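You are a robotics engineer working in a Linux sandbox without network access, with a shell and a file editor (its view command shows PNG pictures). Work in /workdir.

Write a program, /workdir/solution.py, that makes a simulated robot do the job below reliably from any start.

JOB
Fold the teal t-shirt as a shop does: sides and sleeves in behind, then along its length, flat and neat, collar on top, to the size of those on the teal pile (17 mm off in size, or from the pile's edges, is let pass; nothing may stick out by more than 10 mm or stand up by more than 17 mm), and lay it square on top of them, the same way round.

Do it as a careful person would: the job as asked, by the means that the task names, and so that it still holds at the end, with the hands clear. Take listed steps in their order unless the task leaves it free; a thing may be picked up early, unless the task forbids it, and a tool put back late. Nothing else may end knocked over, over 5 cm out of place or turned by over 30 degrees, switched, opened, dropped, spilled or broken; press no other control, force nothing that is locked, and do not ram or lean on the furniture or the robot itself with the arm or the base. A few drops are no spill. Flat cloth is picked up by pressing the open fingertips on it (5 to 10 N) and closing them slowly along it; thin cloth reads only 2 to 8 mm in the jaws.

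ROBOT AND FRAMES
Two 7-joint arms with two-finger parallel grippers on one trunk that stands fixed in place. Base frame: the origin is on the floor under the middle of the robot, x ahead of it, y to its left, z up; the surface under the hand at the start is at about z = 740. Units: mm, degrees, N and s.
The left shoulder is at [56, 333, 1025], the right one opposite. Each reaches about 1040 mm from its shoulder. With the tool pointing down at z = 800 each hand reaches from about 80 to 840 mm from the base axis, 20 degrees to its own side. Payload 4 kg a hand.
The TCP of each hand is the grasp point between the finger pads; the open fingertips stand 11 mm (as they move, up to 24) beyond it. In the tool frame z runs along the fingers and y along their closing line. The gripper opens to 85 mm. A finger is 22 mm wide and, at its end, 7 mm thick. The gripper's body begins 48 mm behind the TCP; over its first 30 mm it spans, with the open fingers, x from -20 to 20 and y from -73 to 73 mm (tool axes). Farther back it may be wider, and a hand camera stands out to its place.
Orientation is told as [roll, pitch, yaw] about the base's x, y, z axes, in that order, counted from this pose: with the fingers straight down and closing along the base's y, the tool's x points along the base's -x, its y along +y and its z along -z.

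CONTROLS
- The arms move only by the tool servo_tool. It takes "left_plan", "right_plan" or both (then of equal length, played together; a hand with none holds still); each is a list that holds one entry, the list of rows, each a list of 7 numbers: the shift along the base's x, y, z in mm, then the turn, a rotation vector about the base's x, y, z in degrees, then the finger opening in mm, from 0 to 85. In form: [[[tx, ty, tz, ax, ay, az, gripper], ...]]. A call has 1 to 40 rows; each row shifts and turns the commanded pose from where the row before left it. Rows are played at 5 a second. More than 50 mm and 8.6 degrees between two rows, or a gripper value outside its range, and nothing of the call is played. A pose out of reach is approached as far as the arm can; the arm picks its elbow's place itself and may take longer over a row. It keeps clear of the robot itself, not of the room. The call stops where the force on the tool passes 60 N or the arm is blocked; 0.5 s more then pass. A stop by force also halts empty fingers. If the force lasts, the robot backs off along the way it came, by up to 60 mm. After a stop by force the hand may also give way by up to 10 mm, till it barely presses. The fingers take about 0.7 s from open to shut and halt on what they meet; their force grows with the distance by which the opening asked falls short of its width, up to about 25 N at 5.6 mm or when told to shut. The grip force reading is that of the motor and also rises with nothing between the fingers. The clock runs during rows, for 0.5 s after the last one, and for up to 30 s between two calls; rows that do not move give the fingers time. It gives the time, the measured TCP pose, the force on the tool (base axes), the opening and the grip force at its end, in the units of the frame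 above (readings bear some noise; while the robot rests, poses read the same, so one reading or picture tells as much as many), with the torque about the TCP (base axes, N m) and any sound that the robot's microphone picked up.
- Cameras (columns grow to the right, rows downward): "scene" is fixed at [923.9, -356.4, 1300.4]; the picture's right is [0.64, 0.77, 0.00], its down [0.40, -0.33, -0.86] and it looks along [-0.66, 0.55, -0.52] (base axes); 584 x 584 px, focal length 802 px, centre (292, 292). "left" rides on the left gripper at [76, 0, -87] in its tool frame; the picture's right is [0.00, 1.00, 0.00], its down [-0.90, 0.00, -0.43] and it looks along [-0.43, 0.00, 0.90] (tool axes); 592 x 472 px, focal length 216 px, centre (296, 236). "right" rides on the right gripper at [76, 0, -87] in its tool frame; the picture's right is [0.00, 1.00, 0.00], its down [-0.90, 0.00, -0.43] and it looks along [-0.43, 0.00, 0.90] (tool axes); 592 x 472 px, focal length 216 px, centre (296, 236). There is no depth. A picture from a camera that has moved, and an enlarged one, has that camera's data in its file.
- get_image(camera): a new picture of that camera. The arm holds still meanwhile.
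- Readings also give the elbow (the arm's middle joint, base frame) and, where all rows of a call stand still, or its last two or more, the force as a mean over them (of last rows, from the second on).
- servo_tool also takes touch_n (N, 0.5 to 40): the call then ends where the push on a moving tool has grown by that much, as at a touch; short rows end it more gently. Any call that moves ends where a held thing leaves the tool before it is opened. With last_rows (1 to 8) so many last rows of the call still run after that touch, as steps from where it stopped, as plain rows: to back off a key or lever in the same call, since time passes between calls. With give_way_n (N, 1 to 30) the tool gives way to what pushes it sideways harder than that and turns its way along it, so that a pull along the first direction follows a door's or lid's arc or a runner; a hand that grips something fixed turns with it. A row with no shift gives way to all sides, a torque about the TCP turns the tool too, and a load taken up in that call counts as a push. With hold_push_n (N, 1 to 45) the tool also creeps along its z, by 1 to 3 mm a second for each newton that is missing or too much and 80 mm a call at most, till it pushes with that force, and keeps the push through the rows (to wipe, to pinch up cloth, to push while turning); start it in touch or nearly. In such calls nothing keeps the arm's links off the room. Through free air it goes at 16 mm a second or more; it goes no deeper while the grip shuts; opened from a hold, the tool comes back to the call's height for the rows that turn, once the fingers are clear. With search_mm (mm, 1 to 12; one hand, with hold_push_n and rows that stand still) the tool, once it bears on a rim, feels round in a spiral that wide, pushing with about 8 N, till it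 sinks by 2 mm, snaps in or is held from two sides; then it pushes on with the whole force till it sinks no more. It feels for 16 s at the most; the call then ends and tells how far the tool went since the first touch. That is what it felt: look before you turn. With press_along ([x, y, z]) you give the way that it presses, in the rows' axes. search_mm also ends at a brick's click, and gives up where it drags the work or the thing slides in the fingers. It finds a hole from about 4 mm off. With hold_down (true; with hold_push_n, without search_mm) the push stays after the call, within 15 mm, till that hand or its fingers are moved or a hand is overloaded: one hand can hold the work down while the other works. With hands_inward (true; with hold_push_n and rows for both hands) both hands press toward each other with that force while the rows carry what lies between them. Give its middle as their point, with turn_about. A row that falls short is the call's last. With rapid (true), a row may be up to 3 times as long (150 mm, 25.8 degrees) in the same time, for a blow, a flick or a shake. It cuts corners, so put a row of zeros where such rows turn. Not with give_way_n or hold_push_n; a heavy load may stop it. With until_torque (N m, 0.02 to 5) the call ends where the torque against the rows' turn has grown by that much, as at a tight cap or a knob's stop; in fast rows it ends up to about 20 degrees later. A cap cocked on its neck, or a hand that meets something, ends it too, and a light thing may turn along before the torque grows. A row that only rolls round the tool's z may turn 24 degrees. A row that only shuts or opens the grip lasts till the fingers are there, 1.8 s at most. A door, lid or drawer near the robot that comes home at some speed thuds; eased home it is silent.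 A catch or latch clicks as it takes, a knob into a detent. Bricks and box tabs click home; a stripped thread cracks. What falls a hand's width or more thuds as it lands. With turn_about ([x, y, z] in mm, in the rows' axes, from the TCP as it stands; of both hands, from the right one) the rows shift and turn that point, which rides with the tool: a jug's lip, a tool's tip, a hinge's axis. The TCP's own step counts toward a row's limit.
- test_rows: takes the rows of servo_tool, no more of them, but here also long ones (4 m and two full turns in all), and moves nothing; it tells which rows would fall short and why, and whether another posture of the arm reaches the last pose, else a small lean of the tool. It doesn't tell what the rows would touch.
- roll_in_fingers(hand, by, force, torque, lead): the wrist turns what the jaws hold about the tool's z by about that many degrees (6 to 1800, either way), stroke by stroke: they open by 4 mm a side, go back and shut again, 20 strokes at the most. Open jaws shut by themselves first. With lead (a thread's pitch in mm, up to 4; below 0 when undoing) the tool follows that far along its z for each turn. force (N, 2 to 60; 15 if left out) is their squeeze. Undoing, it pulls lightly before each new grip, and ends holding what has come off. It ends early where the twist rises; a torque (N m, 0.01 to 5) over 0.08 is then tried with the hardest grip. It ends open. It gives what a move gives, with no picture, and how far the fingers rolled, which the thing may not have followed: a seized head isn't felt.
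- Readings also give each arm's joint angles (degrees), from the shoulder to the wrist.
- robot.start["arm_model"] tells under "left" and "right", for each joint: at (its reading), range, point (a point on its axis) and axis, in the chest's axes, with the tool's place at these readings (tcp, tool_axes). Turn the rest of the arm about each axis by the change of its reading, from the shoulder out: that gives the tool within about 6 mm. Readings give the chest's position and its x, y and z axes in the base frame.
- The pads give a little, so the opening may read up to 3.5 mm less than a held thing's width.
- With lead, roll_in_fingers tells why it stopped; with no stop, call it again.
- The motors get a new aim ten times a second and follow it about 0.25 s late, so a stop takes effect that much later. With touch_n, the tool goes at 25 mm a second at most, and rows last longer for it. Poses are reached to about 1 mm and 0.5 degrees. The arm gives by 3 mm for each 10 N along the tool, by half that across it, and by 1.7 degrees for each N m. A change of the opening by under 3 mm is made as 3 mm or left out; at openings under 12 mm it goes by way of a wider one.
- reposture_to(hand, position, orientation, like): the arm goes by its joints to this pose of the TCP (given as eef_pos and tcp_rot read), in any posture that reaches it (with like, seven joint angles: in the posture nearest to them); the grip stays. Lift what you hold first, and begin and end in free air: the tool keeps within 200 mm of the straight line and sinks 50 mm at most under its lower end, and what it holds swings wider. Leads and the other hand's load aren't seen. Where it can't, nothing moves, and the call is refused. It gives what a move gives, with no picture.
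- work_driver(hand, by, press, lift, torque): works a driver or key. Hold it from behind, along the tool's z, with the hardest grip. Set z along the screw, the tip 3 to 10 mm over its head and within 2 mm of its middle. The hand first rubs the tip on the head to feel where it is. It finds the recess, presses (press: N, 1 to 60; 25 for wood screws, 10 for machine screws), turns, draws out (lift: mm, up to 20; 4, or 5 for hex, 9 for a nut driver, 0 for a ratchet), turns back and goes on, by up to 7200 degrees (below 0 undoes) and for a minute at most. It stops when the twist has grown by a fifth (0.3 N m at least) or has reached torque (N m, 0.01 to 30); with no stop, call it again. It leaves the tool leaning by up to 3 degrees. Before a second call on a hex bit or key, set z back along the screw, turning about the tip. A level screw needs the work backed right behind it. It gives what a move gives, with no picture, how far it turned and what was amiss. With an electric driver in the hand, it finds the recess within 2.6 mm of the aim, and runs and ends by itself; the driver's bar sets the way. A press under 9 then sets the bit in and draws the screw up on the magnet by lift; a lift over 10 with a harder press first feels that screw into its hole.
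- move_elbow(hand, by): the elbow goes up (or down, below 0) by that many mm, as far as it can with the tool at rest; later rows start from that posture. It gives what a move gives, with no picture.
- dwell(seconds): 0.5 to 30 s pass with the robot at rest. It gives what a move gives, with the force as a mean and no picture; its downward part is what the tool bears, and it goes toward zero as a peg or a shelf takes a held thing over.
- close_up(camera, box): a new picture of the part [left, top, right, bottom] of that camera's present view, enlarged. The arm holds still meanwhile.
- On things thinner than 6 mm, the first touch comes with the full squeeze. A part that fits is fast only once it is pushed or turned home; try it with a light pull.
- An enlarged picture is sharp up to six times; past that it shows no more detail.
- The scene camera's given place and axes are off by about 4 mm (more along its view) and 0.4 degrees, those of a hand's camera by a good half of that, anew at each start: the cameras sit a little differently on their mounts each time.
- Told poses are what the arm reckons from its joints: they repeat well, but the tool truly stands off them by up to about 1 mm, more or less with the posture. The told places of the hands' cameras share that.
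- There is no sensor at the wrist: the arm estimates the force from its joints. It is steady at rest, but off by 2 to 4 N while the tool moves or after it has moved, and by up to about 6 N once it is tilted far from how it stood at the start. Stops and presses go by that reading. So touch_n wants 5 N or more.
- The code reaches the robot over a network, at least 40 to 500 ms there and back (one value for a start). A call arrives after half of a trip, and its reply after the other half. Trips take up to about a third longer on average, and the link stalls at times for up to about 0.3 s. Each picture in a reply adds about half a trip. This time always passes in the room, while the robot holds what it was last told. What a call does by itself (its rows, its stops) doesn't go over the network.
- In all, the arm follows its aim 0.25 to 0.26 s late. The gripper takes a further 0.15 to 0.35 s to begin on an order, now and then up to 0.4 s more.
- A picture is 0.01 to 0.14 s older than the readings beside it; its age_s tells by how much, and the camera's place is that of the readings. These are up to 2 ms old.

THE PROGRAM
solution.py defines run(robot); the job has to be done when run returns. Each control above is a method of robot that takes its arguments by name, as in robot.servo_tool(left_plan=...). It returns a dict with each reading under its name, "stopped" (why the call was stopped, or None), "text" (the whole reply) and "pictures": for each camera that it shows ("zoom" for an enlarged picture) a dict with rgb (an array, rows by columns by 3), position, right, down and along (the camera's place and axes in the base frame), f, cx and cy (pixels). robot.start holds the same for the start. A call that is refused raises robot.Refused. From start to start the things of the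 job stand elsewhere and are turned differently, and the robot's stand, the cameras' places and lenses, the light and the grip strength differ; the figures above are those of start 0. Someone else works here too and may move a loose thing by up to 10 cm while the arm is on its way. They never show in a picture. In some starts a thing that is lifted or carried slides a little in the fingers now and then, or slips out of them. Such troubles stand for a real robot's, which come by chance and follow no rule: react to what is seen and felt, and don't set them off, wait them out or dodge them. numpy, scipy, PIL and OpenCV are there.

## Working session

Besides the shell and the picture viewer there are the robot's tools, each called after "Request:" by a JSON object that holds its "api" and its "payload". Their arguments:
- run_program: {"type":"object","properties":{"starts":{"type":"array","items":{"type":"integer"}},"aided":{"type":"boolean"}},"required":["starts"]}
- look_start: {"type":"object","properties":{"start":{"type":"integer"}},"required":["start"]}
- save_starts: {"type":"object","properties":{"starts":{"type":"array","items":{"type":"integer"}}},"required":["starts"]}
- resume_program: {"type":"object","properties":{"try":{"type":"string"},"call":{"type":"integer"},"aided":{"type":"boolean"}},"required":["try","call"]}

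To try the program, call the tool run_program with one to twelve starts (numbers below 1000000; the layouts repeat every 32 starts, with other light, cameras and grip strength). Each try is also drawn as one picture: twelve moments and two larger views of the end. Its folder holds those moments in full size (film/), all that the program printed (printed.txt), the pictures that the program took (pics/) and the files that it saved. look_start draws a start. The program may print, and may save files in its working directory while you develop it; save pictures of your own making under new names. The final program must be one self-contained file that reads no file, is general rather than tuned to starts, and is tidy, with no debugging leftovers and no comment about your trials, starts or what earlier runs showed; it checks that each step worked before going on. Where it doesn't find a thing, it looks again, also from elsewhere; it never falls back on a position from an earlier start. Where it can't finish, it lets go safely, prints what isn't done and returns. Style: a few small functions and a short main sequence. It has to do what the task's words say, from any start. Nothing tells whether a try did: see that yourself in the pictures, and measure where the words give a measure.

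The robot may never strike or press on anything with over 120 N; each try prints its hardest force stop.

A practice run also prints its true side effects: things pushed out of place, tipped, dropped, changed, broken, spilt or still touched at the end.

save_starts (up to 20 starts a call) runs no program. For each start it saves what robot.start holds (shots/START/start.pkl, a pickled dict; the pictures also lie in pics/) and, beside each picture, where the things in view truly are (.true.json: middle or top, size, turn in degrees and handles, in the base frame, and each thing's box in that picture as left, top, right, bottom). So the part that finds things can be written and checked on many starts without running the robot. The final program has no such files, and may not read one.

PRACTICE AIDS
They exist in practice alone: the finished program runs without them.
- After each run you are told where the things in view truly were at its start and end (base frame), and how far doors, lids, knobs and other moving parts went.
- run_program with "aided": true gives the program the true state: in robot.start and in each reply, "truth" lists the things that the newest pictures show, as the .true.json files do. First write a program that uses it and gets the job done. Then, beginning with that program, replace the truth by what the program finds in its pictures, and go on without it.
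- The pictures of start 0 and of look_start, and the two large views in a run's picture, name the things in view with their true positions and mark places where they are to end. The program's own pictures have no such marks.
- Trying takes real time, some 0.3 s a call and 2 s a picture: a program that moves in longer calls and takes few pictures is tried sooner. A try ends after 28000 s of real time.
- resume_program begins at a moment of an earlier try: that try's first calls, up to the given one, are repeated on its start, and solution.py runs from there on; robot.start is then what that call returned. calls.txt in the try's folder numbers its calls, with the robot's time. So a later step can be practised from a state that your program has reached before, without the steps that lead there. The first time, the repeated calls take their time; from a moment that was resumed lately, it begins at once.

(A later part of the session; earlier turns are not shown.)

View /tmp/o.jpg

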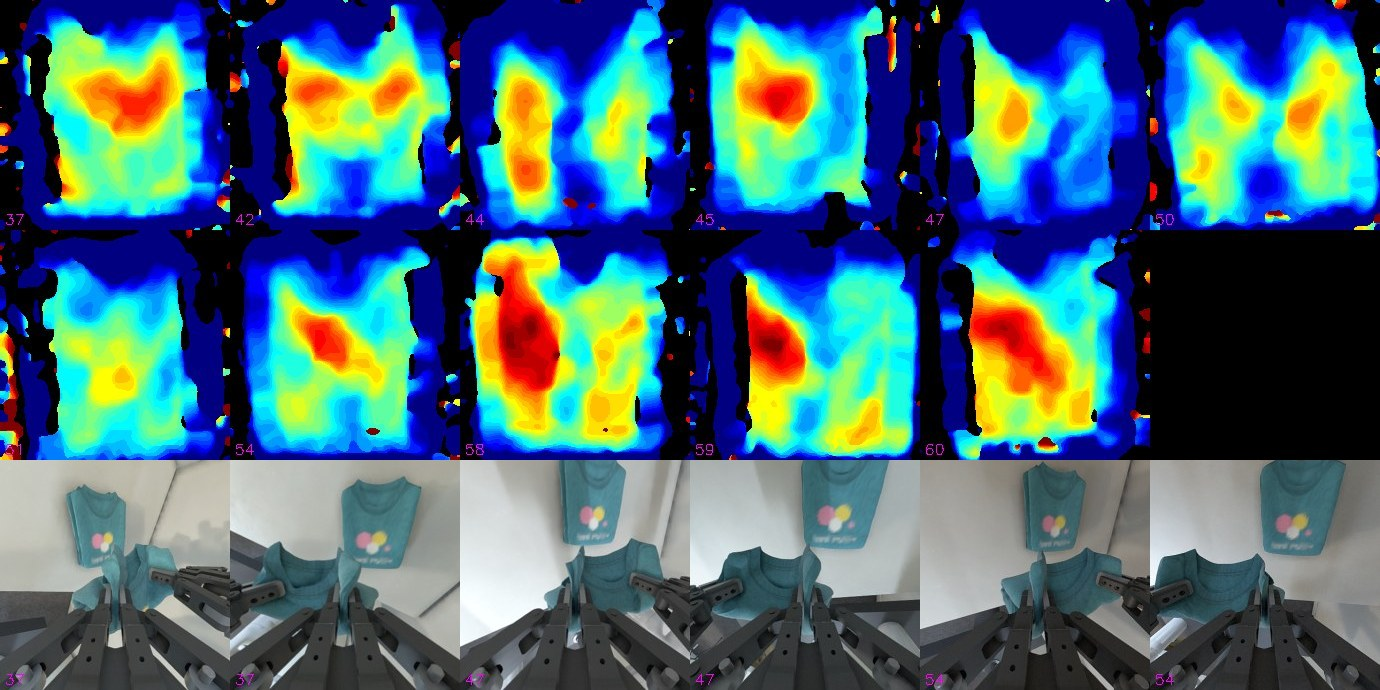

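```bash
cd /workdir; wc -l dev/core.py; cat dev/core.py
```

```text
797 dev/core.py
"""Fold the teal t-shirt as a shop does and lay it square on the pile.

Places on the table are complex numbers x + iy (base frame, mm); heights count from the table top.
In a frame's own terms a place is s + it: s along its axis, t to the left of it.
"""
from collections import namedtuple
from contextlib import suppress

import cv2
import numpy as np
from scipy.spatial import cKDTree
from scipy.spatial.transform import Rotation as Rot

HANDS = ("left", "right")
OTHER = {"left": "right", "right": "left"}
SIGN = {"left": 1, "right": -1}
SHOULDER = {"left": 58 + 333j, "right": 58 - 333j}
SHOULDER_Z, UPPER_ARM, FOREARM, HAND, REACH = 1025, 421, 314, 309, 950
TABLE_Z, PILE_HEIGHT = 740, 62
OPEN = 85
LENGTH, WIDTH = 229, 189  # of a shirt on the pile
STRIP = 170  # between the side folds, which widen later

# Half outlines: of the collar, and of a shirt on the pile.
COLLAR = [-16, -12 + 28j, 49j, -12 + 62j, -27 + 95j, -36 + 113j]
FOLDED = [97, 100 + 28j, 108 + 49j, 96 + 61j, 87 + 86j, 70 + 90j, -60 + 85j, -104 + 81j, -109 + 50j, -110]

# Where a hand pinches, the heading of its camera's side, its lean, and the way from which one finger sweeps in.
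Grip = namedtuple("Grip", "place side lean out", defaults=[0])


class Trouble(Exception):
    """A step did not work."""


class Frame(namedtuple("Frame", "origin axis")):
    """A place and a unit direction on the table."""

    def __call__(self, local):
        return self.origin + self.axis * local

    def local(self, place):
        return (place - self.origin) / self.axis

    def at(self, local, toward=1):
        return Frame(self(local), self.axis * toward / abs(toward))


def unit(degrees):
    return np.exp(1j * np.radians(degrees))


def heading(vector):
    return np.degrees(np.angle(vector))


def wrap(degrees):
    return (degrees + 180) % 360 - 180


def xy(places):
    return np.stack([np.real(places), np.imag(places)], -1)


# ---------------------------------------------------------------- arms
# A pose: x, y and height of the fingertips, heading of the camera's side, lean (x, y), opening.

def tool_turn(side, lean):
    return Rot.from_rotvec([lean.imag, -lean.real, 0], degrees=True) * Rot.from_euler("z", side + 180, degrees=True)


def tcp(pose):
    """The TCP's position and turn at a pose."""
    turn = tool_turn(pose[3], complex(*pose[4:6]))
    x, y, z = turn.apply(np.diag([-1, 1, -1]))
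    length = np.interp(pose[6], [20, 40, 60, 85], [24.2, 22.5, 18.7, 10.7])
    drop = -z[2] * length + 11 * abs(x[2]) + (pose[6] / 2 + 7) * abs(y[2])
    tip = z * length - x * 11 * np.clip(4 * x[2], -1, 1)
    return np.array([pose[0] - tip[0], pose[1] - tip[1], TABLE_Z + pose[2] + drop]), turn


def strain(hand, pose):
    """How far a pose lies outside the arm's easy range; 0 within it."""
    position, turn = tcp(pose)
    fingers = turn.apply([0, 0, -1])
    wrist = position - HAND * fingers - [*xy(SHOULDER[hand]), SHOULDER_Z]
    d = np.linalg.norm(wrist)
    if not 290 < d < 700:
        return max(d - 700, 290 - d) + 1
    along = (UPPER_ARM ** 2 - FOREARM ** 2 + d * d) / (2 * d)
    up = np.array([0, 0, 1]) - wrist * wrist[2] / d ** 2
    elbow = wrist * along / d + up / np.linalg.norm(up) * np.sqrt(UPPER_ARM ** 2 - along ** 2)
    return max(0, np.degrees(np.arccos((wrist - elbow) @ fingers / FOREARM)) - 106)


def pose(hand, place, height, opening, side, lean=0, level=False):
    """The reachable pose nearest to the wished lean. If level, it leans only across the jaws' closing line."""
    way = unit(side if level else heading(place - SHOULDER[hand]))
    leans = lean + np.array(sorted(range(-60, 90, 3), key=abs)) * way
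    return min((np.array([*xy(place), height, side, *xy(lean), opening]) for lean in leans if abs(lean) < 88),
               key=lambda p: strain(hand, p))


def rows_along(poses):
    steps = [tcp(p) for p in poses]
    return np.array([[*(b[0] - a[0]), *(b[1] * a[1].inv()).as_rotvec(degrees=True), poses[-1][6]]
                     for a, b in zip(steps, steps[1:])])


def leg(start, goal, step):
    """The hands' poses and rows from a start to a goal, a pair for each row."""
    for count in range(1, 200):
        poses = np.linspace(start, goal, count + 1)
        rows = np.stack([rows_along(one) for one in poses.swapaxes(0, 1)], 1)
        if np.linalg.norm(rows[..., :3], axis=-1).max() < step and np.linalg.norm(rows[..., 3:6], axis=-1).max() < 8.4:
            return list(zip(poses[1:], rows))


class Arms:
    """The robot with its newest readings."""

    def __init__(self, robot):
        self.robot, self.state = robot, dict(robot.start)
        self.opening = {h: min(self.state[h + "_finger_gap"], OPEN) for h in HANDS}

    def call(self, tool, **arguments):
        try:
            reply = getattr(self.robot, tool)(**arguments)
        except self.robot.Refused as refusal:
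            raise Trouble(f"{tool} was refused: {refusal}") from refusal
        self.state.update(reply)
        return reply

    def play(self, rows, **options):
        """Play rows; tell why they were stopped, if so."""
        self.opening.update({h: r[-1][6] for h, r in rows.items()})
        plans = {h + "_plan": [np.array(r, float).tolist()] for h, r in rows.items()}
        return self.call("servo_tool", **plans, **options)["stopped"]

    def here(self, hand):
        """The hand's present pose; its heading counts on past half a turn, as the wrist does."""
        position = np.array(self.state[hand + "_eef_pos"])
        turn = Rot.from_euler("xyz", self.state[hand + "_tcp_rot"], degrees=True)
        fingers = turn.apply([0, 0, -1])
        lean = unit(heading(complex(*fingers[:2]))) * np.degrees(np.arccos(np.clip(-fingers[2], -1, 1)))
        side = heading(complex(*(tool_turn(-180, lean).inv() * turn).apply([-1, 0, 0])[:2]))
        about = heading(complex(*position[:2]) - SHOULDER[hand]) - SIGN[hand] * self.state[hand + "_joint angles"][6]
        result = np.array([0, 0, 0, about + wrap(side - about), *xy(lean), self.opening[hand]])
        result[:3] = position - tcp(result)[0]
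        return result

    def place(self, hand):
        return complex(*self.here(hand)[:2])

    def half_span(self):
        return abs(self.place("left") - self.place("right")) / 2

    def holds(self, hand):
        return self.opening[hand] == 0 and self.state[hand + "_finger_gap"] > .6

    def move(self, *goals, step=45, **options):
        """Take the hands together through goals, each a pose for every hand; after a hitch go on from where they are."""
        hands, goals = list(goals[0]), [np.array(list(goal.values())) for goal in goals]
        for _ in range(5):
            goals = [np.array([self.here(h) for h in hands]), *goals]
            poses, rows = map(np.array, zip(*(row for a, b in zip(goals, goals[1:]) for row in leg(a, b, step))))
            stopped = self.play(dict(zip(hands, rows[:40].swapaxes(0, 1))), **options)
            if stopped and "touch_n" in options:
                return
            if stopped and "left the tool" not in stopped:
                raise Trouble(stopped)
            off = abs(poses[:40] - [self.here(h) for h in hands])[..., :4].max((1, 2))
            done = len(off) if off[-1] < 7 else off.argmin() + 1
            if done == len(poses) and off[-1] < 7:
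                return
            if done < 40 and not stopped:
                self.raise_elbows(hands)
            poses[..., 6] = rows[..., 6]
            goals = poses[min(done, len(poses) - 1):]
        raise Trouble("a hand does not reach its place")

    def lifted(self, hands, by):
        return {h: self.here(h) + [0, 0, by, 0, 0, 0, 0] for h in hands}

    def raise_elbows(self, hands):
        """Bring elbows that have swung aside back up, clear of the other arm and of the room."""
        for hand in hands:
            arm = Frame(SHOULDER[hand], unit(heading(self.place(hand) - SHOULDER[hand])))
            if abs(arm.local(complex(*self.state[hand + "_elbow"][:2])).imag) > 45:
                self.call("move_elbow", hand=hand, by=150)

    def straighten(self, hand, goal):
        """Bring a hand to a pose in free air with its elbow up and no joint wound far, unless it is so."""
        way, k = heading(complex(*goal[:2]) - SHOULDER[hand]), SIGN[hand]
        like = np.array([-k * way, 20, 0, 80, 0, 75, k * (way - goal[3])])
        if abs(self.here(hand) - goal)[:4].max() > 7 or abs(like - self.state[hand + "_joint angles"])[[0, 2]].max() > 35:
            position, turn = tcp(goal)
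            self.call("reposture_to", hand=hand, position=position.tolist(),
                      orientation=turn.as_euler("xyz", degrees=True).tolist(), like=like.tolist())

    def picture(self, hand):
        return self.call("get_image", camera=hand)["pictures"][hand]


# ---------------------------------------------------------------- pictures

def pixels(picture, places, height):
    ray = np.concatenate([xy(places), np.full((*np.shape(places), 1), TABLE_Z + height)], -1) - picture["position"]
    depth = np.maximum(ray @ picture["along"], 1)
    return [(picture[c] - .5 + picture["f"] * (ray @ picture[axis]) / depth).astype(np.float32)
            for c, axis in (("cx", "right"), ("cy", "down"))]


def smoothed(picture):
    return cv2.GaussianBlur(picture["rgb"].astype(np.float32), (0, 0), .6)


def colours(picture, places, height):
    """The colours seen at a grid of places; black where the fingers or the picture's rim hide them."""
    rgb = smoothed(picture)
    rgb[262:, :222] = rgb[262:, 370:] = rgb[370:] = 0
    return cv2.remap(rgb, *pixels(picture, places, height), cv2.INTER_LINEAR)


def grid(centre, half, pitch):
    steps = np.arange(-half, half + 1, pitch)
    return centre + steps[:, None] + 1j * steps


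def inks(rgb):
    """Masks of the teal cloth and of its pink and yellow print, with the table taken as grey."""
    light = rgb.sum(-1)
    table = np.median(rgb[light >= np.percentile(light[light > 0], 55)], axis=0)
    r, g, b = np.moveaxis(rgb / table + .01, -1, 0)
    teal = (2 * r < .68 * (g + b)) & (g > .75 * b) & (g > .15)
    pink = (r > 1.25 * g) & (b > 1.08 * g) & (r > .4)
    yellow = (g > 1.45 * b) & (r > g) & (r > .5)
    return teal, pink | yellow


def contours(mask):
    mask = cv2.morphologyEx(mask.astype(np.uint8), cv2.MORPH_OPEN, np.ones((3, 3)))
    found = cv2.findContours(mask, cv2.RETR_EXTERNAL, cv2.CHAIN_APPROX_NONE)[0]
    return sorted((c for c in found if cv2.contourArea(c) > 2500), key=cv2.contourArea, reverse=True)


def cloth(picture, centre, height, pile=None):
    """The outline of the teal thing nearest to a place, the pile left out, and whether its print shows."""
    places = grid(centre, 390, 1.5)
    teal, ink = inks(colours(picture, places, height))
    if pile:
        hidden = np.zeros(picture["rgb"].shape[:2], np.uint8)
        rim = np.vstack([np.stack(pixels(picture, pile(mirrored(FOLDED) * 1.13), z), -1) for z in (0, PILE_HEIGHT)])
        cv2.fillConvexPoly(hidden, cv2.convexHull(rim.round().astype(np.int32)), 1)
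        teal &= cv2.remap(hidden, *pixels(picture, places, height), cv2.INTER_NEAREST) == 0
    found = contours(teal)
    if not found:
        raise Trouble("no teal cloth is in view")
    nearest = max(found, key=lambda c: cv2.pointPolygonTest(c, (len(places) / 2,) * 2, True))
    inside = cv2.fillConvexPoly(np.zeros(teal.shape, np.uint8), cv2.convexHull(nearest), 1) > 0
    mask = cv2.morphologyEx(((teal | ink) & inside).astype(np.uint8), cv2.MORPH_CLOSE,
                            cv2.getStructuringElement(cv2.MORPH_ELLIPSE, (11, 11)))
    columns, rows = contours(mask)[0][:, 0].T
    return places[rows, columns], (ink & inside).sum() > 200


def teal_things(pictures):
    """The middles of the teal things on the table, from right to left."""
    places, things = grid(500, 900, 5), []
    for picture in pictures:
        teal = inks(colours(picture, places, 40))[0].astype(np.uint8)
        mask = cv2.morphologyEx(cv2.medianBlur(teal, 3), cv2.MORPH_CLOSE, np.ones((11, 11)))
        depth = 5 * cv2.distanceTransform(mask, cv2.DIST_L2, 5)
        while True:
            for place in things:
                depth[abs(places - place) < 170] = 0
            if depth.max() < 35:
                break
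            things.append(places.flat[depth.argmax()])
    return sorted(things[:2], key=np.imag)


def strongest_border(pictures, origin, headings, half, distances):
    """The straight border, bright to dark as seen from the origin, as a frame that points across it."""
    best = (-1, None)
    for angle in headings:
        places = origin + unit(angle) * (distances[:, None] + 1j * np.linspace(-half, half, 41))
        drops = []
        for picture in pictures:
            light = colours(picture, places, 0).mean(-1)
            drops.append(np.clip(np.log((light[:-3] + 5) / (light[3:] + 5)), -.5, .5) * (light[3:] > 0))
        score = np.max(drops, 0).mean(1)
        border = Frame(origin + unit(angle) * distances[score.argmax() + 2], unit(angle))
        best = max(best, (score.max(), border), key=lambda b: b[0])
    return best[1]


def layer_left_behind(picture, hand):
    """Whether cloth shows outside the shut outer finger."""
    teal = inks(smoothed(picture)[:300])[0][:, ::SIGN[hand]]
    return teal[262:, 240:276].sum() > 10


# ---------------------------------------------------------------- outlines

def along(points, pitch):
    """Evenly spaced points round a polygon."""
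    ring = np.append(points, points[0])
    way = np.append(0, np.cumsum(abs(np.diff(ring))))
    return np.interp(np.arange(0, way[-1], pitch), way, ring)


def mirrored(half):
    return along(np.append(half, np.conj(half[-2:0:-1])), 6)


def fit(model, edge, headings=range(0, 360, 30)):
    """The frame in which a model outline lies best on an edge, and their mean distance."""
    tree, best = cKDTree(xy(edge)), (None, np.inf)
    for angle in headings:
        frame = Frame(edge.mean() - unit(angle) * model.mean(), unit(angle))
        for reach in np.geomspace(80, 6, 45):
            distance, index = tree.query(xy(frame(model)))
            weights = (1 + (distance / reach) ** 2) ** -2
            ours, theirs = np.average(model, weights=weights), np.average(edge[index], weights=weights)
            axis = unit(heading(np.sum(weights * (edge[index] - theirs) * np.conj(model - ours))))
            frame = Frame(theirs - axis * ours, axis)
        best = min(best, (frame, np.minimum(distance, 20).mean()), key=lambda b: b[1])
    return best


def sharpest_corners(edge):
    """Places just inside the two sharpest corners of an outline that lie well apart."""
    edge = along(edge, 2)
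    ahead, behind = (np.roll(edge, k) - edge for k in (-16, 16))
    turn = heading(ahead / -behind)
    turn *= np.sign(turn.sum())
    first = turn.argmax()
    second = np.where(abs(edge - edge[first]) > 130, turn, -180).argmax()
    left_first = sorted((first, second), key=lambda i: -edge[i].imag)
< truncated lines 343-496 >
... + 100, height + 100, height)]
    if under in grips:
        way[0][under][1] += 300 * SIGN[under]
        way[1][under][2] -= 65
    arms.move(*way)
    empty = list(grips)
    for gap in (opening, opening + 10, opening + 20):
        press(arms, dict.fromkeys(empty, gap), height, force)
        gaps = [*np.linspace(gap, 13, 6), 0, 0, 0, 0] if any(grips[h].out for h in empty) else [gap] + [0] * 5
        arms.play({h: jaw_rows(gaps, grips[h].out) for h in empty}, hold_push_n=force, press_along=[0, 0, -1])
        arms.play({h: [[0, 0, 12, 0, 0, 0, 0]] for h in empty})
        empty = [h for h in grips if not arms.holds(h)]
        if not empty:
            return
        arms.move(*[above(empty, height, min(gap + 10, OPEN))] * 4)
    raise Trouble("the fingers do not catch the cloth")


def let_go(arms):
    """Open the jaws where they are, draw them back off the cloth and lift them."""
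    opened = {h: np.append(arms.here(h)[:6], 30) for h in HANDS}
    back = {h: p + [*tcp(p)[1].apply([0, 0, 35]), 0, 0, 0, 0] for h, p in opened.items()}
    arms.move(*[opened] * 4, back, {h: np.array([*p[:2], opened[h][2] + 110, *p[3:]]) for h, p in back.items()})


def open_outward(arms, outs, opening, wipe=0):
    """Open the outer fingers, smooth the held edges down with the inner ones and lift the hands."""
    gaps = [6, *np.linspace(14, opening, 5), opening]
    rows = {h: jaw_rows(gaps, out) + [[*xy(out * wipe / 3), 3, 0, 0, 0, opening]] * 3 for h, out in outs.items()}
    if arms.play({h: r + [[0, 0, 35, 0, 0, 0, opening]] * 3 for h, r in rows.items()}):
        arms.move(*[arms.lifted(outs, 0)] * 3, arms.lifted(outs, 100))


def set_down(arms):
    """Lower what the hands still hold, let go of it and lift them."""
    holding = [h for h in HANDS if arms.holds(h)]
    with suppress(Trouble):
        if holding:
            arms.move({h: arms.lifted([h], min(0, 110 - arms.here(h)[2]))[h] for h in holding})
    with suppress(Trouble):
        let_go(arms)


def pair(frame, s, z, half, tilt=0, inward=0, turn=0, upright=90):
    """Poses of both shut hands, side by side on a frame's axis; the right one leans no more than upright allows."""
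    leans = {"left": tilt - 1j * inward, "right": tilt + 1j * min(inward, upright)}
    return {h: pose(h, frame(s + 1j * half * k), z, 0, heading(frame.axis) - turn * k, leans[h] * frame.axis)
            for h, k in SIGN.items()}


def side_grip(frame, place, k, inward=5, turn=0, tilt=10, sweep=0):
    """Jaws astride the left (k = 1) or right side of the cloth."""
    lean, out = tilt - 1j * inward * k, sweep * 1j * k
    return Grip(frame(place), heading(frame.axis) - turn * k, lean * frame.axis, out * frame.axis)


def sideways(frame):
    return {h: 1j * k * frame.axis for h, k in SIGN.items()}


def turned(grips, goals, course):
    """Poses from grips to goals; the course lists the share of the way, the height in ways and the share of the turn."""
    def between(hand, way, height, turn):
        a, b = grips[hand], goals[hand]
        lean = a.lean + (b.lean - a.lean) * turn - 10 * a.out * np.sin(np.pi * turn)
        return pose(hand, a.place + (b.place - a.place) * way, height * abs(b.place - a.place) + 8 * way, 0,
                    a.side + (b.side - a.side) * turn, lean)

    return [{h: between(h, *point) for h in grips} for point in course]


# ---------------------------------------------------------------- laying the shirt flat

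def stretch(arms, work, half, turn):
    """Lift what both hands hold and draw them apart till it is taut; tell half their distance."""
    arms.move(arms.lifted(HANDS, 300), pair(work, 240, 450, half, 24, 8, turn))
    if not all(map(arms.holds, HANDS)):
        return half
    arms.move(pair(work, 240, 450, 240, 24, 8, turn), step=5.1, touch_n=5)
    return arms.half_span() - 5


def open_heap(arms, work, edge):
    """Lift the heap by two corners and draw it down toward the robot."""
    places = dict(zip(HANDS, sorted(sharpest_corners(edge), key=lambda p: -work.local(p).imag)))
    grips = {}
    for hand in HANDS:
        side, across, tilt = heading(places[hand] - SHOULDER[hand]), places[OTHER[hand]] - places[hand], 18
        if abs(across) < 210:
            side, tilt = heading(across) + np.clip(wrap(side - heading(across)), -45, 45), 24
        grips[hand] = Grip(places[hand], side, tilt * unit(side))
    pinch(arms, grips, 26, 30)
    half = stretch(arms, work, max(abs(across) / 2 - 10, 100), 18)
    arms.move(*(pair(work, s, z, half, 22, 8, 18) for s, z in ((480, 370), (400, 275), (145, 22), (100, 5))))
    let_go(arms)


def spread(arms, work, edge):
    """Lift the shirt by its far corners and draw it down away from the robot."""
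    places = {h: far_corner(work.local(edge), k) for h, k in SIGN.items()}
    pinch(arms, {h: side_grip(work, places[h], k) for h, k in SIGN.items()}, 22, 36)
    half = stretch(arms, work, abs(places["left"] - places["right"]) / 2 - 15, 0)
    way = ((-20, 460, 10), (-20, 440, 10), (50, 350, 10), (375, 25, 30), (425, 5, 30))
    arms.move(*(pair(work, s, z, half, 15, inward) for s, z, inward in way))
    let_go(arms)


def lay_flat(arms, work, pile, heap):
    """Work the shirt till it lies flat on its front, collar toward the robot; tell its outline."""
    edge, face = find(arms, "left", Frame(heap, work.axis), 420, 12, pile)
    for _ in range(6):
        local = work.local(edge)
        hem = abs(far_corner(local, 1) - far_corner(local, -1))
        if not face and 235 < hem < 310 and 400 < np.ptp(local.real) < 460 and np.ptp(local.imag) > 330:
            return edge
        try:
            (spread if hem > 205 and width_at(local, local.real.max() - 30) > 200 else open_heap)(arms, work, edge)
        except Trouble:
            set_down(arms)
        edge, face = find(arms, "left", work.at(225), 540, 5, pile)
    raise Trouble("the shirt does not lie flat")


# ---------------------------------------------------------------- folding

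def side_grips(shirt, edge, side):
    """Grips on one side's hem corner, for the hand of that side, and on its cuff, for the other."""
    k, local = SIGN[side], shirt.local(edge)
    s = np.clip(extreme(local[local.real < 200], 1j * k).real + 10, 115, 140)
    cuff = Grip(shirt(s + 1j * (side_at(local, s, k) - 12 * k)), heading(shirt.axis) + 25 * k, 25 * unit(25 * k) * shirt.axis)
    return {side: side_grip(shirt, far_corner(local, k), k), OTHER[side]: cuff}


def drag(arms, shirt, edge, side, by):
    """Draw the shirt toward one side, so that its other sleeve unrolls from under it; tell the grips then."""
    grips = side_grips(shirt, edge, side)
    pinch(arms, grips, 28, 38, OTHER[side])
    grips = {h: grip._replace(place=grip.place + 1j * SIGN[side] * by * shirt.axis) for h, grip in grips.items()}
    arms.move({h: pose(h, grip.place, 14, 0, grip.side, grip.lean) for h, grip in grips.items()}, step=20)
    return grips


def turn_in(arms, shirt, grips, side):
    """Carry the held hem corner and cuff over the back, as if mirrored in the fold."""
    k, goals = SIGN[side], {}
    for hand, grip in grips.items():
        place = np.conj(shirt.local(grip.place)) + 1j * k * (STRIP + 34)
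        goals[hand] = side_grip(shirt, place, k, -25) if hand == side else side_grip(shirt, place, k, -45, -10, 15)
    arc = ((.07, .21, .07), (.25, .36, .25), (.5, .42, .5), (.75, .36, .75), (.93, .21, .93), (1, 0, 1))
    arms.move(*turned(grips, goals, arc), step=30)
    open_outward(arms, dict.fromkeys(grips, -1j * k * shirt.axis), 34)


def fold_side(arms, shirt, pile, side, edge):
    """Fold in what lies beyond one side's fold till nothing does; tell the outline then."""
    for _ in range(3):
        grips = {h: grip for h, grip in side_grips(shirt, edge, side).items()
                 if SIGN[side] * shirt.local(grip.place).imag > STRIP / 2 + 24}
        if not grips:
            return edge
        pinch(arms, grips, 28, 38, OTHER[side])
        turn_in(arms, shirt, grips, side)
        edge, _ = find(arms, "left", shirt.at(215), 540, 9, pile)
    raise Trouble(f"the {side} side does not stay folded")


def fold_sides(arms, work, pile, edge):
    """Free both sleeves and fold the sides with them over the back; tell the strip's frame and outline."""
    drag(arms, collar_frame(edge, work), edge, "left", 70)
    open_outward(arms, dict.fromkeys(HANDS, 1j * work.axis), 34, 10)
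    edge, _ = find(arms, "left", work.at(225 + 60j), 540, 5, pile)
    shirt = collar_frame(edge, work)
    turn_in(arms, shirt.at(-80j), drag(arms, shirt, edge, "right", 80), "right")
    shirt = shirt.at(-80j)
    edge = fold_side(arms, shirt, pile, "right", find(arms, "left", shirt.at(215), 540, 9, pile)[0])
    a, b = (s + 1j * side_at(shirt.local(edge), s, -1) for s in (70, 370))
    shirt = shirt.at(a, b - a).at(-70 + .5j * STRIP)
    edge = fold_side(arms, shirt, pile, "left", edge)
    return strip_frame(edge, shirt), edge


def fold_length(arms, strip, edge):
    """Roll the collar's half over on the hem's, so low that the sleeves stay between the two."""
    local = strip.local(edge)
    places = {h: 38 + 1j * (side_at(local, 45, k) - 20 * k) for h, k in SIGN.items()}
    half = abs(places["left"] - places["right"]) / 2 + 4
    grips = {h: side_grip(strip, places[h], k, 12, 155, -20, 1) for h, k in SIGN.items()}
    goals = {h: side_grip(strip, end_at(local, 0) - 6 + 1j * half * k, k, 24, 0, 20) for h, k in SIGN.items()}
    pinch(arms, grips, 32, 40)
    course = ((.02, .07, .15), (.07, .125, .45), (.17, .16, .75), (.3, .17, 1), (.6, .17, 1), (.85, .175, 1),
              (.966, .155, 1), (.992, .07, 1), (1, .01, 1))
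    arms.move(*turned(grips, goals, course), step=30)
    open_outward(arms, sideways(strip), 36)


# ---------------------------------------------------------------- stacking

def take_packet(arms, strip, hem, pile):
    """Take all layers at both sides of the open end; tell the frame between the grips and their place in the packet."""
    for bite in (46, 50, 54):
        edge, face = find(arms, "left", strip.at(330), 440, 14, pile)
        packet = packet_frame(edge, strip)
        top, below = packet.local(edge), packet.local(hem)
        if not face or abs(np.ptp(top.real) - LENGTH) > 30 or np.ptp(top.imag) > WIDTH + 30:
            raise Trouble("the shirt is not folded to size")
        s = min(top.real.max() - 58, end_at(below, 0) - 28)
        outer = {h: k * side_at(top, s - 10, k) + 15 for h, k in SIGN.items()}
        gap = bite + 15 + np.clip(max(outer[h] - 15 - k * side_at(below, s - 10, k) for h, k in SIGN.items()), 0, 8)
        places = {h: s + 1j * k * (outer[h] - .65 * gap) for h, k in SIGN.items()}
        pinch(arms, {h: side_grip(packet, places[h], k, 16, 0, 20, .3) for h, k in SIGN.items()}, 38, gap, force=9)
        at, half = sum(places.values()) / 2, arms.half_span()
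        held = packet.at(at)
        arms.move(pair(held, -8, 45, half, 20, 22), pair(held, -22, 80, half, 20, 22), step=30)
        arms.move(pair(held, -22, 80, half + 30, 20, 22), step=3.1, touch_n=5)
        if all(arms.holds(h) and not layer_left_behind(arms.picture(h), h) for h in HANDS):
            return held, at, s - top.real.min()
        half = arms.half_span() - 3
        arms.move(pair(held, -8, 45, half, 20, 22), pair(held, 2, 14, half, 20, 22), step=25)
        open_outward(arms, sideways(packet), 40, 6)
    raise Trouble("the fingers do not hold all layers")


def stack(arms, held, at, hang, pile):
    """Lift the held packet till it hangs, carry it over and draw it down on the pile."""
    half, top = arms.half_span() - 5, PILE_HEIGHT
    high = top + hang + 35
    arms.move(*(pair(held, s, z, half, tilt, 22) for s, z, tilt in ((-60, 130, 15), (-140, hang + 20, 10), (-170, high, 5))),
              step=30)
    arms.raise_elbows(["right"])
    goal, near = pile.at(1j * (at.imag - 2)), at.real - hang
    arms.move(pair(Frame(goal(0) + 100j, goal.axis), -100, high, half, 0, 22, 0, 10), step=35)
    arms.raise_elbows(["right"])
    if not all(map(arms.holds, HANDS)):
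        arms.move(pair(held, -170, high, half, 5, 22), pair(held, 0, 15, half, 20, 22))
        raise Trouble("the folded shirt slipped from the fingers")
    way = ((near, hang + 35, 0), (near, hang - 5, 0), (near + 25, hang - 55, 5), (at.real - 18, 45, 18), (at.real + 4, 18, 20))
    arms.move(*(pair(goal, s, top + z, half, tilt, 22, 0, 10) for s, z, tilt in way), step=25)
    open_outward(arms, sideways(pile), 40, 6)


def pat(arms, pile):
    """Press the shirt flat on the pile with the right hand's open fingertips."""
    arms.move({"left": rest_pose("left")})
    for place in (55 - 50j, 55 + 50j, -15 + 40j, -15 - 40j, -85 - 45j, -85 + 45j):
        above = {"right": pose("right", pile(place), PILE_HEIGHT + 48, 60, heading(pile.axis), 0, True)}
        arms.move(above)
        press(arms, {"right": 60}, 48, 12)
        arms.move(above)


def push_pile(arms, pile, by, lean=0):
    """Slide the pile to its left (by > 0) or right with the open fingers of the right hand."""
    k, side = np.sign(by), heading(pile.axis) + 90
    touch = -k * (WIDTH / 2 + 11)

    def at(t, z):
        return {"right": pose("right", pile(1j * t), z, OPEN, side, lean * k * 1j * pile.axis, True)}

    arms.move(at(touch - 30 * k, 180), at(touch - 30 * k, 9))
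    arms.move(at(touch + by, 9), at(touch + by - 25 * k, 9), step=10)
    arms.move(at(touch + by - 25 * k, 180))


def fetch_pile(arms, pile, axis):
    """Bring a pile that the left hand cannot serve nearer; tell where it is then."""
    pile = find_pile(arms, pile.origin, axis)
    by = next(t for t in range(0, 1000, 10) if t > 180 or abs(pile(60 + 1j * (60 + t)) - SHOULDER["left"]) < REACH)
    if by < 20:
        return pile
    push_pile(arms, pile, by)
    return find_pile(arms, pile(1j * by), axis)


def check_stack(arms, pile, axis):
    """Look that the shirt on the pile has its size and place."""
    edge, face = find(arms, "right", Frame(pile.origin, axis), 430, PILE_HEIGHT + 11)
    local = pile.local(edge)
    off = np.array([local.real.max(), -local.real.min(), local.imag.max(), -local.imag.min()]) - np.repeat([LENGTH, WIDTH], 2) / 2
    if not face or off.max() > 10 or off.min() < -17:
        raise Trouble(f"the shirt is not square on the pile: its edges are {off.round()} mm off")


def fold_and_stack(arms):
    work, pile, heap = survey(arms)
    edge = lay_flat(arms, work, pile, heap)
    strip, edge = fold_sides(arms, work, pile, edge)
    fold_length(arms, strip, edge)
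    home, pile = pile, fetch_pile(arms, pile, work.axis)
    stack(arms, *take_packet(arms, strip, edge, pile), pile)
    pat(arms, pile)
    back = pile.local(home.origin).imag
    if back < -25:
        push_pile(arms, pile, back, 25)
        pile = pile.at(1j * back)
    check_stack(arms, pile, work.axis)


def run(robot):
    arms = Arms(robot)
    try:
        fold_and_stack(arms)
    except Trouble as trouble:
        set_down(arms)
        print("Not done:", trouble)
```

```bash
cd /workdir; cat dev/hooks.py; echo ------; cat dev/m7.py; echo -----; cat dev/mk.sh; echo ----; cat dev/sum.py; echo ----; cat dev/y.py; echo ---; cat dev/runs.py; echo; cat dev/st.py
```

```text
# ================================================================ dev hooks
import time, traceback
T0 = time.time()
LOG = open("log.txt", "w")
V = {}
KEYS = @KEYS@


def say(*a):
    print(*[(f"{x.real:.0f},{x.imag:.0f}" if isinstance(x, complex) else f"{x:.1f}" if isinstance(x, float) else x) for x in a], file=LOG, flush=True)


def start_no(robot):
    p = np.array(robot.start["left_eef_pos"])
    return KEYS[min(KEYS, key=lambda k: np.linalg.norm(p - k))]


_call = Arms.call
NCALL = [0]


def call(self, tool, **a):
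    rep = _call(self, tool, **a)
    NCALL[0] += 1
    s = self.state
    i = lambda v: ",".join(f"{x:.0f}" for x in v)
    if tool not in ("get_image", "close_up"):
        def one(h):
            q = self.here(h)
            return f"{h[0].upper()} {i(q[:4])},t{np.hypot(*q[4:6]):.0f} F{i(s[h+'_wrist_force'])} g{s[h+'_finger_gap']}/{s[h+'_gripper_force']:.0f} j{i(s[h+'_joint angles'][:3])}"
        say(f"{NCALL[0]}[{s['clock']:.0f}|{time.time()-T0:.0f}]", *(one(h) for h in HANDS if h + "_plan" in a or a.get("hand") == h), "STOP " + str(s["stopped"])[:70] if s["stopped"] else "",
            *([tool] if tool != "servo_tool" else [l.replace("out of reach, approached as far as the arm can", "SHORT")[:150] for l in s["text"].split("\n") if "reach" in l or "sound" in l or "clear" in l]))
    return rep


Arms.call = call
_trouble = Trouble.__init__
Trouble.__init__ = lambda self, *a: (_trouble(self, *a), say("NOTE TROUBLE", *a))[0]


def logged(name, after=None):
    f = globals()[name]

    def g(*a, **k):
        if not after:
            say(">", name, NCALL[0])
        r = f(*a, **k)
        if after:
            after(r, *a, **k)
        return r
    globals()[name] = g


def truth(arms):
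    t = [t for t in arms.state.get("truth") or [] if t["name"] == "teal t-shirt"]
    return [np.array(t[0]["own_corners"] + [t[0]["neck"]]).astype(int).tolist(), t[0]["top_z"]] if t else []


def after_find(r, arms, hand, view, height, level, pile=None):
    q = view.local(r[0])
    say("  FIND", NCALL[0], hand, view.origin, f"h{heading(view.axis):.0f} z{level} face {r[1]} s {q.real.min():.0f}..{q.real.max():.0f} t {q.imag.min():.0f}..{q.imag.max():.0f}", *truth(arms))


def after_sides(r, *a):
    q = r[0].local(r[1])
    say("NOTE W", *[f"{width_at(q, s):.0f}" for s in (45, 100, 160, 220, 300, 390)])


def after_packet(r, edge, about):
    q = r.local(edge)
    say("NOTE P", f"{np.ptp(q.real):.0f}x", *[f"{width_at(q, s):.0f}" for s in (-85, -20, 55)])


def zoom(arms, hand, picture, centre, r, z):
    u, v = pixels(picture, centre + r * np.array([1 + 1j, 1 - 1j, -1 + 1j, -1 - 1j]), z)
    arms.call("close_up", camera=hand, box=np.clip([[u.min(), v.min()], [u.max(), v.max()]], 0, [592, 472]).astype(int).ravel().tolist())


def result(arms, pile, tag, stereo):
    for shift in ((45j, -45j) if stereo else (0,)):
        pic = look(arms, "right", Frame(pile(shift), 1), 400)
        if stereo:
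            zoom(arms, "right", pic, pile.origin, 150, 80)
    t = [t for t in arms.state.get("truth") or [] if t["name"].startswith("folded")]
    now = pile
    if t:
        t = max(t, key=lambda t: t["centre"][2])
        now = Frame(complex(*t["centre"][:2]), unit(t["yaw"] + 90))
    pic = look(arms, "right", Frame(pile.origin, 1), 430) if stereo else pic
    q, d = now.local(cloth(pic, pile.origin, 73)[0]), pile.local(now.origin)
    say("  RESULT", NCALL[0], tag, now.origin, heading(now.axis), *truth(arms))
    say("NOTE", tag, f"{q.real.min():.0f}..{q.real.max():.0f}", *[f"{side_at(q, s, 1):.0f}/{-side_at(q, s, -1):.0f}" for s in (-85, -20, 55)],
        f"max {q.imag.max():.0f}/{-q.imag.min():.0f} pile{d.real:+.0f}{d.imag:+.0f}", *[f"z{z:.0f}" for z in truth(arms)[1:]])


for _n in "survey open_heap spread drag turn_in fold_length fetch_pile take_packet stack pat push_pile check_stack set_down".split():
    logged(_n)
logged("find", after_find)
logged("fold_sides", after_sides)
logged("packet_frame", after_packet)
logged("find_pile", lambda r, *a: say("pile", r.origin, heading(r.axis)))
logged("survey", lambda r, *a: say("work", r[0].origin, heading(r[0].axis)))
logged("layer_left_behind", lambda r, p, h: r and say("NOTE behind", h))
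_run = run


def run(robot):
    try:
        main(robot)
    except Exception as e:
        say(traceback.format_exc()); print("EXC", repr(e)[:80])

------

_pat, _stack, _check, _outward = pat, stack, check_stack, open_outward
_move = Arms.move


def pat(arms, pile):
    result(arms, pile, "L", False)
    _pat(arms, pile)


def check_stack(arms, pile, axis):
    result(arms, pile, "F", True)
    _check(arms, pile, axis)


def stack(arms, held, at, hang, pile):
    def move(self, *g, **o):
        _move(self, *g, **o)
        if o.get("step") == 35:
            say("  HOVER", NCALL[0])
            for h in HANDS:
                self.picture(h)
    Arms.move = move
    _stack(arms, held, at, hang, pile)
    Arms.move = _move


def main(robot):
    _run(robot)
-----
#!/bin/bash
# mk.sh main.py -> solution.py with dev hooks
cd /workdir; python3 - "$1" <<'P'
import sys,pickle
K={tuple(int(round(x)) for x in pickle.load(open(f'shots/{s}/start.pkl','rb'))['left_eef_pos']):s for s in range(32)}
open('solution.py','w').write(open('dev/core.py').read()+open('dev/hooks.py').read().replace('@KEYS@',repr(K))+open(sys.argv[1]).read())
P
python3 -m py_compile solution.py
----
import sys,glob,re
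for r in sorted(glob.glob(f'/workdir/runs/{sys.argv[1]}_*'),key=lambda r:int(r.split('start')[-1])):
    L=open(r+'/log.txt').read().split('\n')
    out=[r.split('start')[-1]]; steps=[l.split()[1] for l in L if l.startswith('>')]
    out+=[f'{k}x{steps.count(k)}' for k,n in dict(open_heap=1,spread=1,turn_in=2,push_pile=0,set_down=0,drag=2).items() if steps.count(k)!=n]
    for l in L:
        if 'STOP' in l and 'force on the tool ch' not in l and not ('held thing' in l and re.search(r' g[3-8]\d',l)): out.append('!'+l.split('[')[0]+l.split('STOP')[1][18:70])
        elif 'SHORT' in l: out.append('S'+l.split('[')[0]+':'+re.sub(r'.*\(row \d+: ','',l)[:28])
        elif l.startswith('NOTE'): out.append(l[5:70])
    print(' | '.join(out))
----
# y.py <try> <size> <which> [starts]: looks of each start; which = indices into the FIND list (negative from the end) or L, F
import sys,re; sys.path.insert(0,'/workdir/dev')
from tools import *
runs=sorted(glob.glob('/workdir/runs/'+sys.argv[1]+'_*'),key=lambda r:int(r.split('start')[-1]))
if len(sys.argv)>4: runs=[r for r in runs if r.split('start')[-1] in sys.argv[4].split(',')]
N=int(sys.argv[2]); tags=sys.argv[3].split(','); W=int(os.environ.get('W',6))
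def looks(r):
    calls=[l.split() for l in open(r+'/calls.txt')]
    imgs=[int(c[0]) for c in calls if c[-1] in('get_image','close_up')]
    files=[f for f in sorted(glob.glob(r+'/pics/*.png')) if not os.path.basename(f).startswith('000')]
    return dict(zip(imgs,files))
def view(f,o,h,Z,R,N):
    c=loadpic(f); k=np.linspace(R,-R,2*N); P=o+np.exp(1j*np.radians(h))*(k[:,None]+1j*k)
    uv,_=proj(c,np.stack([P.real,P.imag,np.full(P.shape,Z)],-1))
    im=cv2.remap(c['rgb'],(uv[...,0]-.5).astype('f'),(uv[...,1]-.5).astype('f'),cv2.INTER_CUBIC)
    return cv2.resize((255*(im/255.)**.75).astype('uint8'),(N,N),interpolation=cv2.INTER_AREA)
cols=[]
for r in runs:
    F=looks(r); by={}; step='survey'; seen={}
    for l in open(r+'/log.txt'):
        w=l.split()
        if w and w[0]=='>': step=w[1]
        if w and w[0]=='FIND':
            z=int(w[5][1:]); name={12:'heap',14:'packet',53:'pile',73:'final'}.get(z,step); seen[name]=seen.get(name,0)+1
            e=(F[int(w[1])],complex(*map(float,w[3].split(','))),float(w[4][1:]),740+z,{14:150,53:150,73:150}.get(z,270))
            by[name]=by[name+str(seen[name])]=e
        if w and w[0]=='RESULT': by[w[2]]=(F[int(w[1])],complex(*map(float,w[3].split(','))),float(w[4]),815,140)
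    col=[]
    for t in tags:
        im=view(*by[t],N) if t in by else np.zeros((N,N,3),'uint8')
        if t in 'LF' and t in by:
            a,b=int(N/2-94.5*N/280),int(N/2-114.5*N/280); cv2.rectangle(im,(a,b),(N-a,N-b),(255,0,0),1)
        cv2.putText(im,r.split('start')[-1],(3,N-5),0,.45,(255,0,255),1); col.append(im)
    cols.append(col)
B=np.zeros((N,N,3),'uint8'); out=[]
if len(cols)==1: out=cols[0]
else:
    W=min(W,len(cols))
    for i in range(0,len(cols),W):
        for k in range(len(tags)): out+=[c[k] for c in cols[i:i+W]]+[B]*(W-len(cols[i:i+W]))
mont(out,W,'/tmp/o.jpg')
---
import sys,re; sys.path.insert(0,'/workdir/dev')
from tools import *
import core as C
def runs(p): return sorted(glob.glob('/workdir/runs/'+p+'_*'),key=lambda r:int(r.split('start')[-1]))
def num(r): return r.split('start')[-1]
def looks(r):
    imgs=[int(c[0]) for c in (l.split() for l in open(r+'/calls.txt')) if c[-1] in('get_image','close_up')]
    return dict(zip(imgs,[f for f in sorted(glob.glob(r+'/pics/*.png')) if not os.path.basename(f).startswith('000')]))
def lines(r,key): return [l.split() for l in open(r+'/log.txt') if l.split()[:1]==[key]]
def cx(w): return complex(*map(float,w.split(',')))
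def gam(im,g=.7): return (255*(im/255.)**g).astype('uint8')

# st.py <try> [size]: height map of the finished shirt from the two last zooms
from runs import *
def heights(a,b,fr,zs=np.arange(55,110,1.),R=130,res=1.):
    k=np.arange(R,-R,-res); P=fr(k[:,None]+1j*k); sc=[]
    def hp(c):
        g=c['rgb'].astype('f').mean(2); g=np.log(g+8); return cv2.GaussianBlur(g,(0,0),1.0)-cv2.GaussianBlur(g,(0,0),7)
    ga,gb=hp(a),hp(b); bl=lambda x:cv2.GaussianBlur(x,(0,0),4.5/res)
    best=None
    for ds in np.arange(-1.5,1.6,.5):
        sc=[]
        for z in zs:
            A,B=(cv2.remap(g,*C.pixels(c,P+d*fr.axis,z),cv2.INTER_LINEAR) for g,c,d in((ga,a,0),(gb,b,ds)))
            sc.append(bl(A*B)/np.sqrt(bl(A*A)*bl(B*B)+1e-12))
        sc=np.array(sc); m=sc.max(0)[60:200,60:200].mean()
        if best is None or m>best[0]: best=(m,sc)
    sc=best[1]
    return zs[sc.argmax(0)],sc.max(0),cv2.remap(a['rgb'],*C.pixels(a,P,85),cv2.INTER_LINEAR)
if __name__=='__main__':
    ims=[];lab=[];N=int(sys.argv[2]) if len(sys.argv)>2 else 230
    for r in runs(sys.argv[1]):
        R=[w for w in lines(r,'RESULT') if w[2]=='F']
        if not R: continue
        fr=C.Frame(cx(R[0][3]),C.unit(float(R[0][4]))); a,b=map(loadpic,sorted(glob.glob(r+'/pics/*zoom.png'))[-2:])
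        H,q,im=heights(a,b,fr); H=cv2.medianBlur(H.astype('f'),5)
        v=cv2.applyColorMap(np.clip((H-70)*255/32,0,255).astype('uint8'),cv2.COLORMAP_JET)[...,::-1].copy(); v[q<.45]=0
        inner=H[35:225,55:205][q[35:225,55:205]>.45]
        print(num(r),'q%.2f'%q[60:200,60:200].mean(),'pct 10/50/90/99',np.percentile(inner,[10,50,90,99])+740,'true top',R[0][-1])
        ims.append(cv2.resize(v,(N,N),interpolation=cv2.INTER_NEAREST)); lab.append(num(r))
    mont(ims,6,'/tmp/o.jpg',lab)
```

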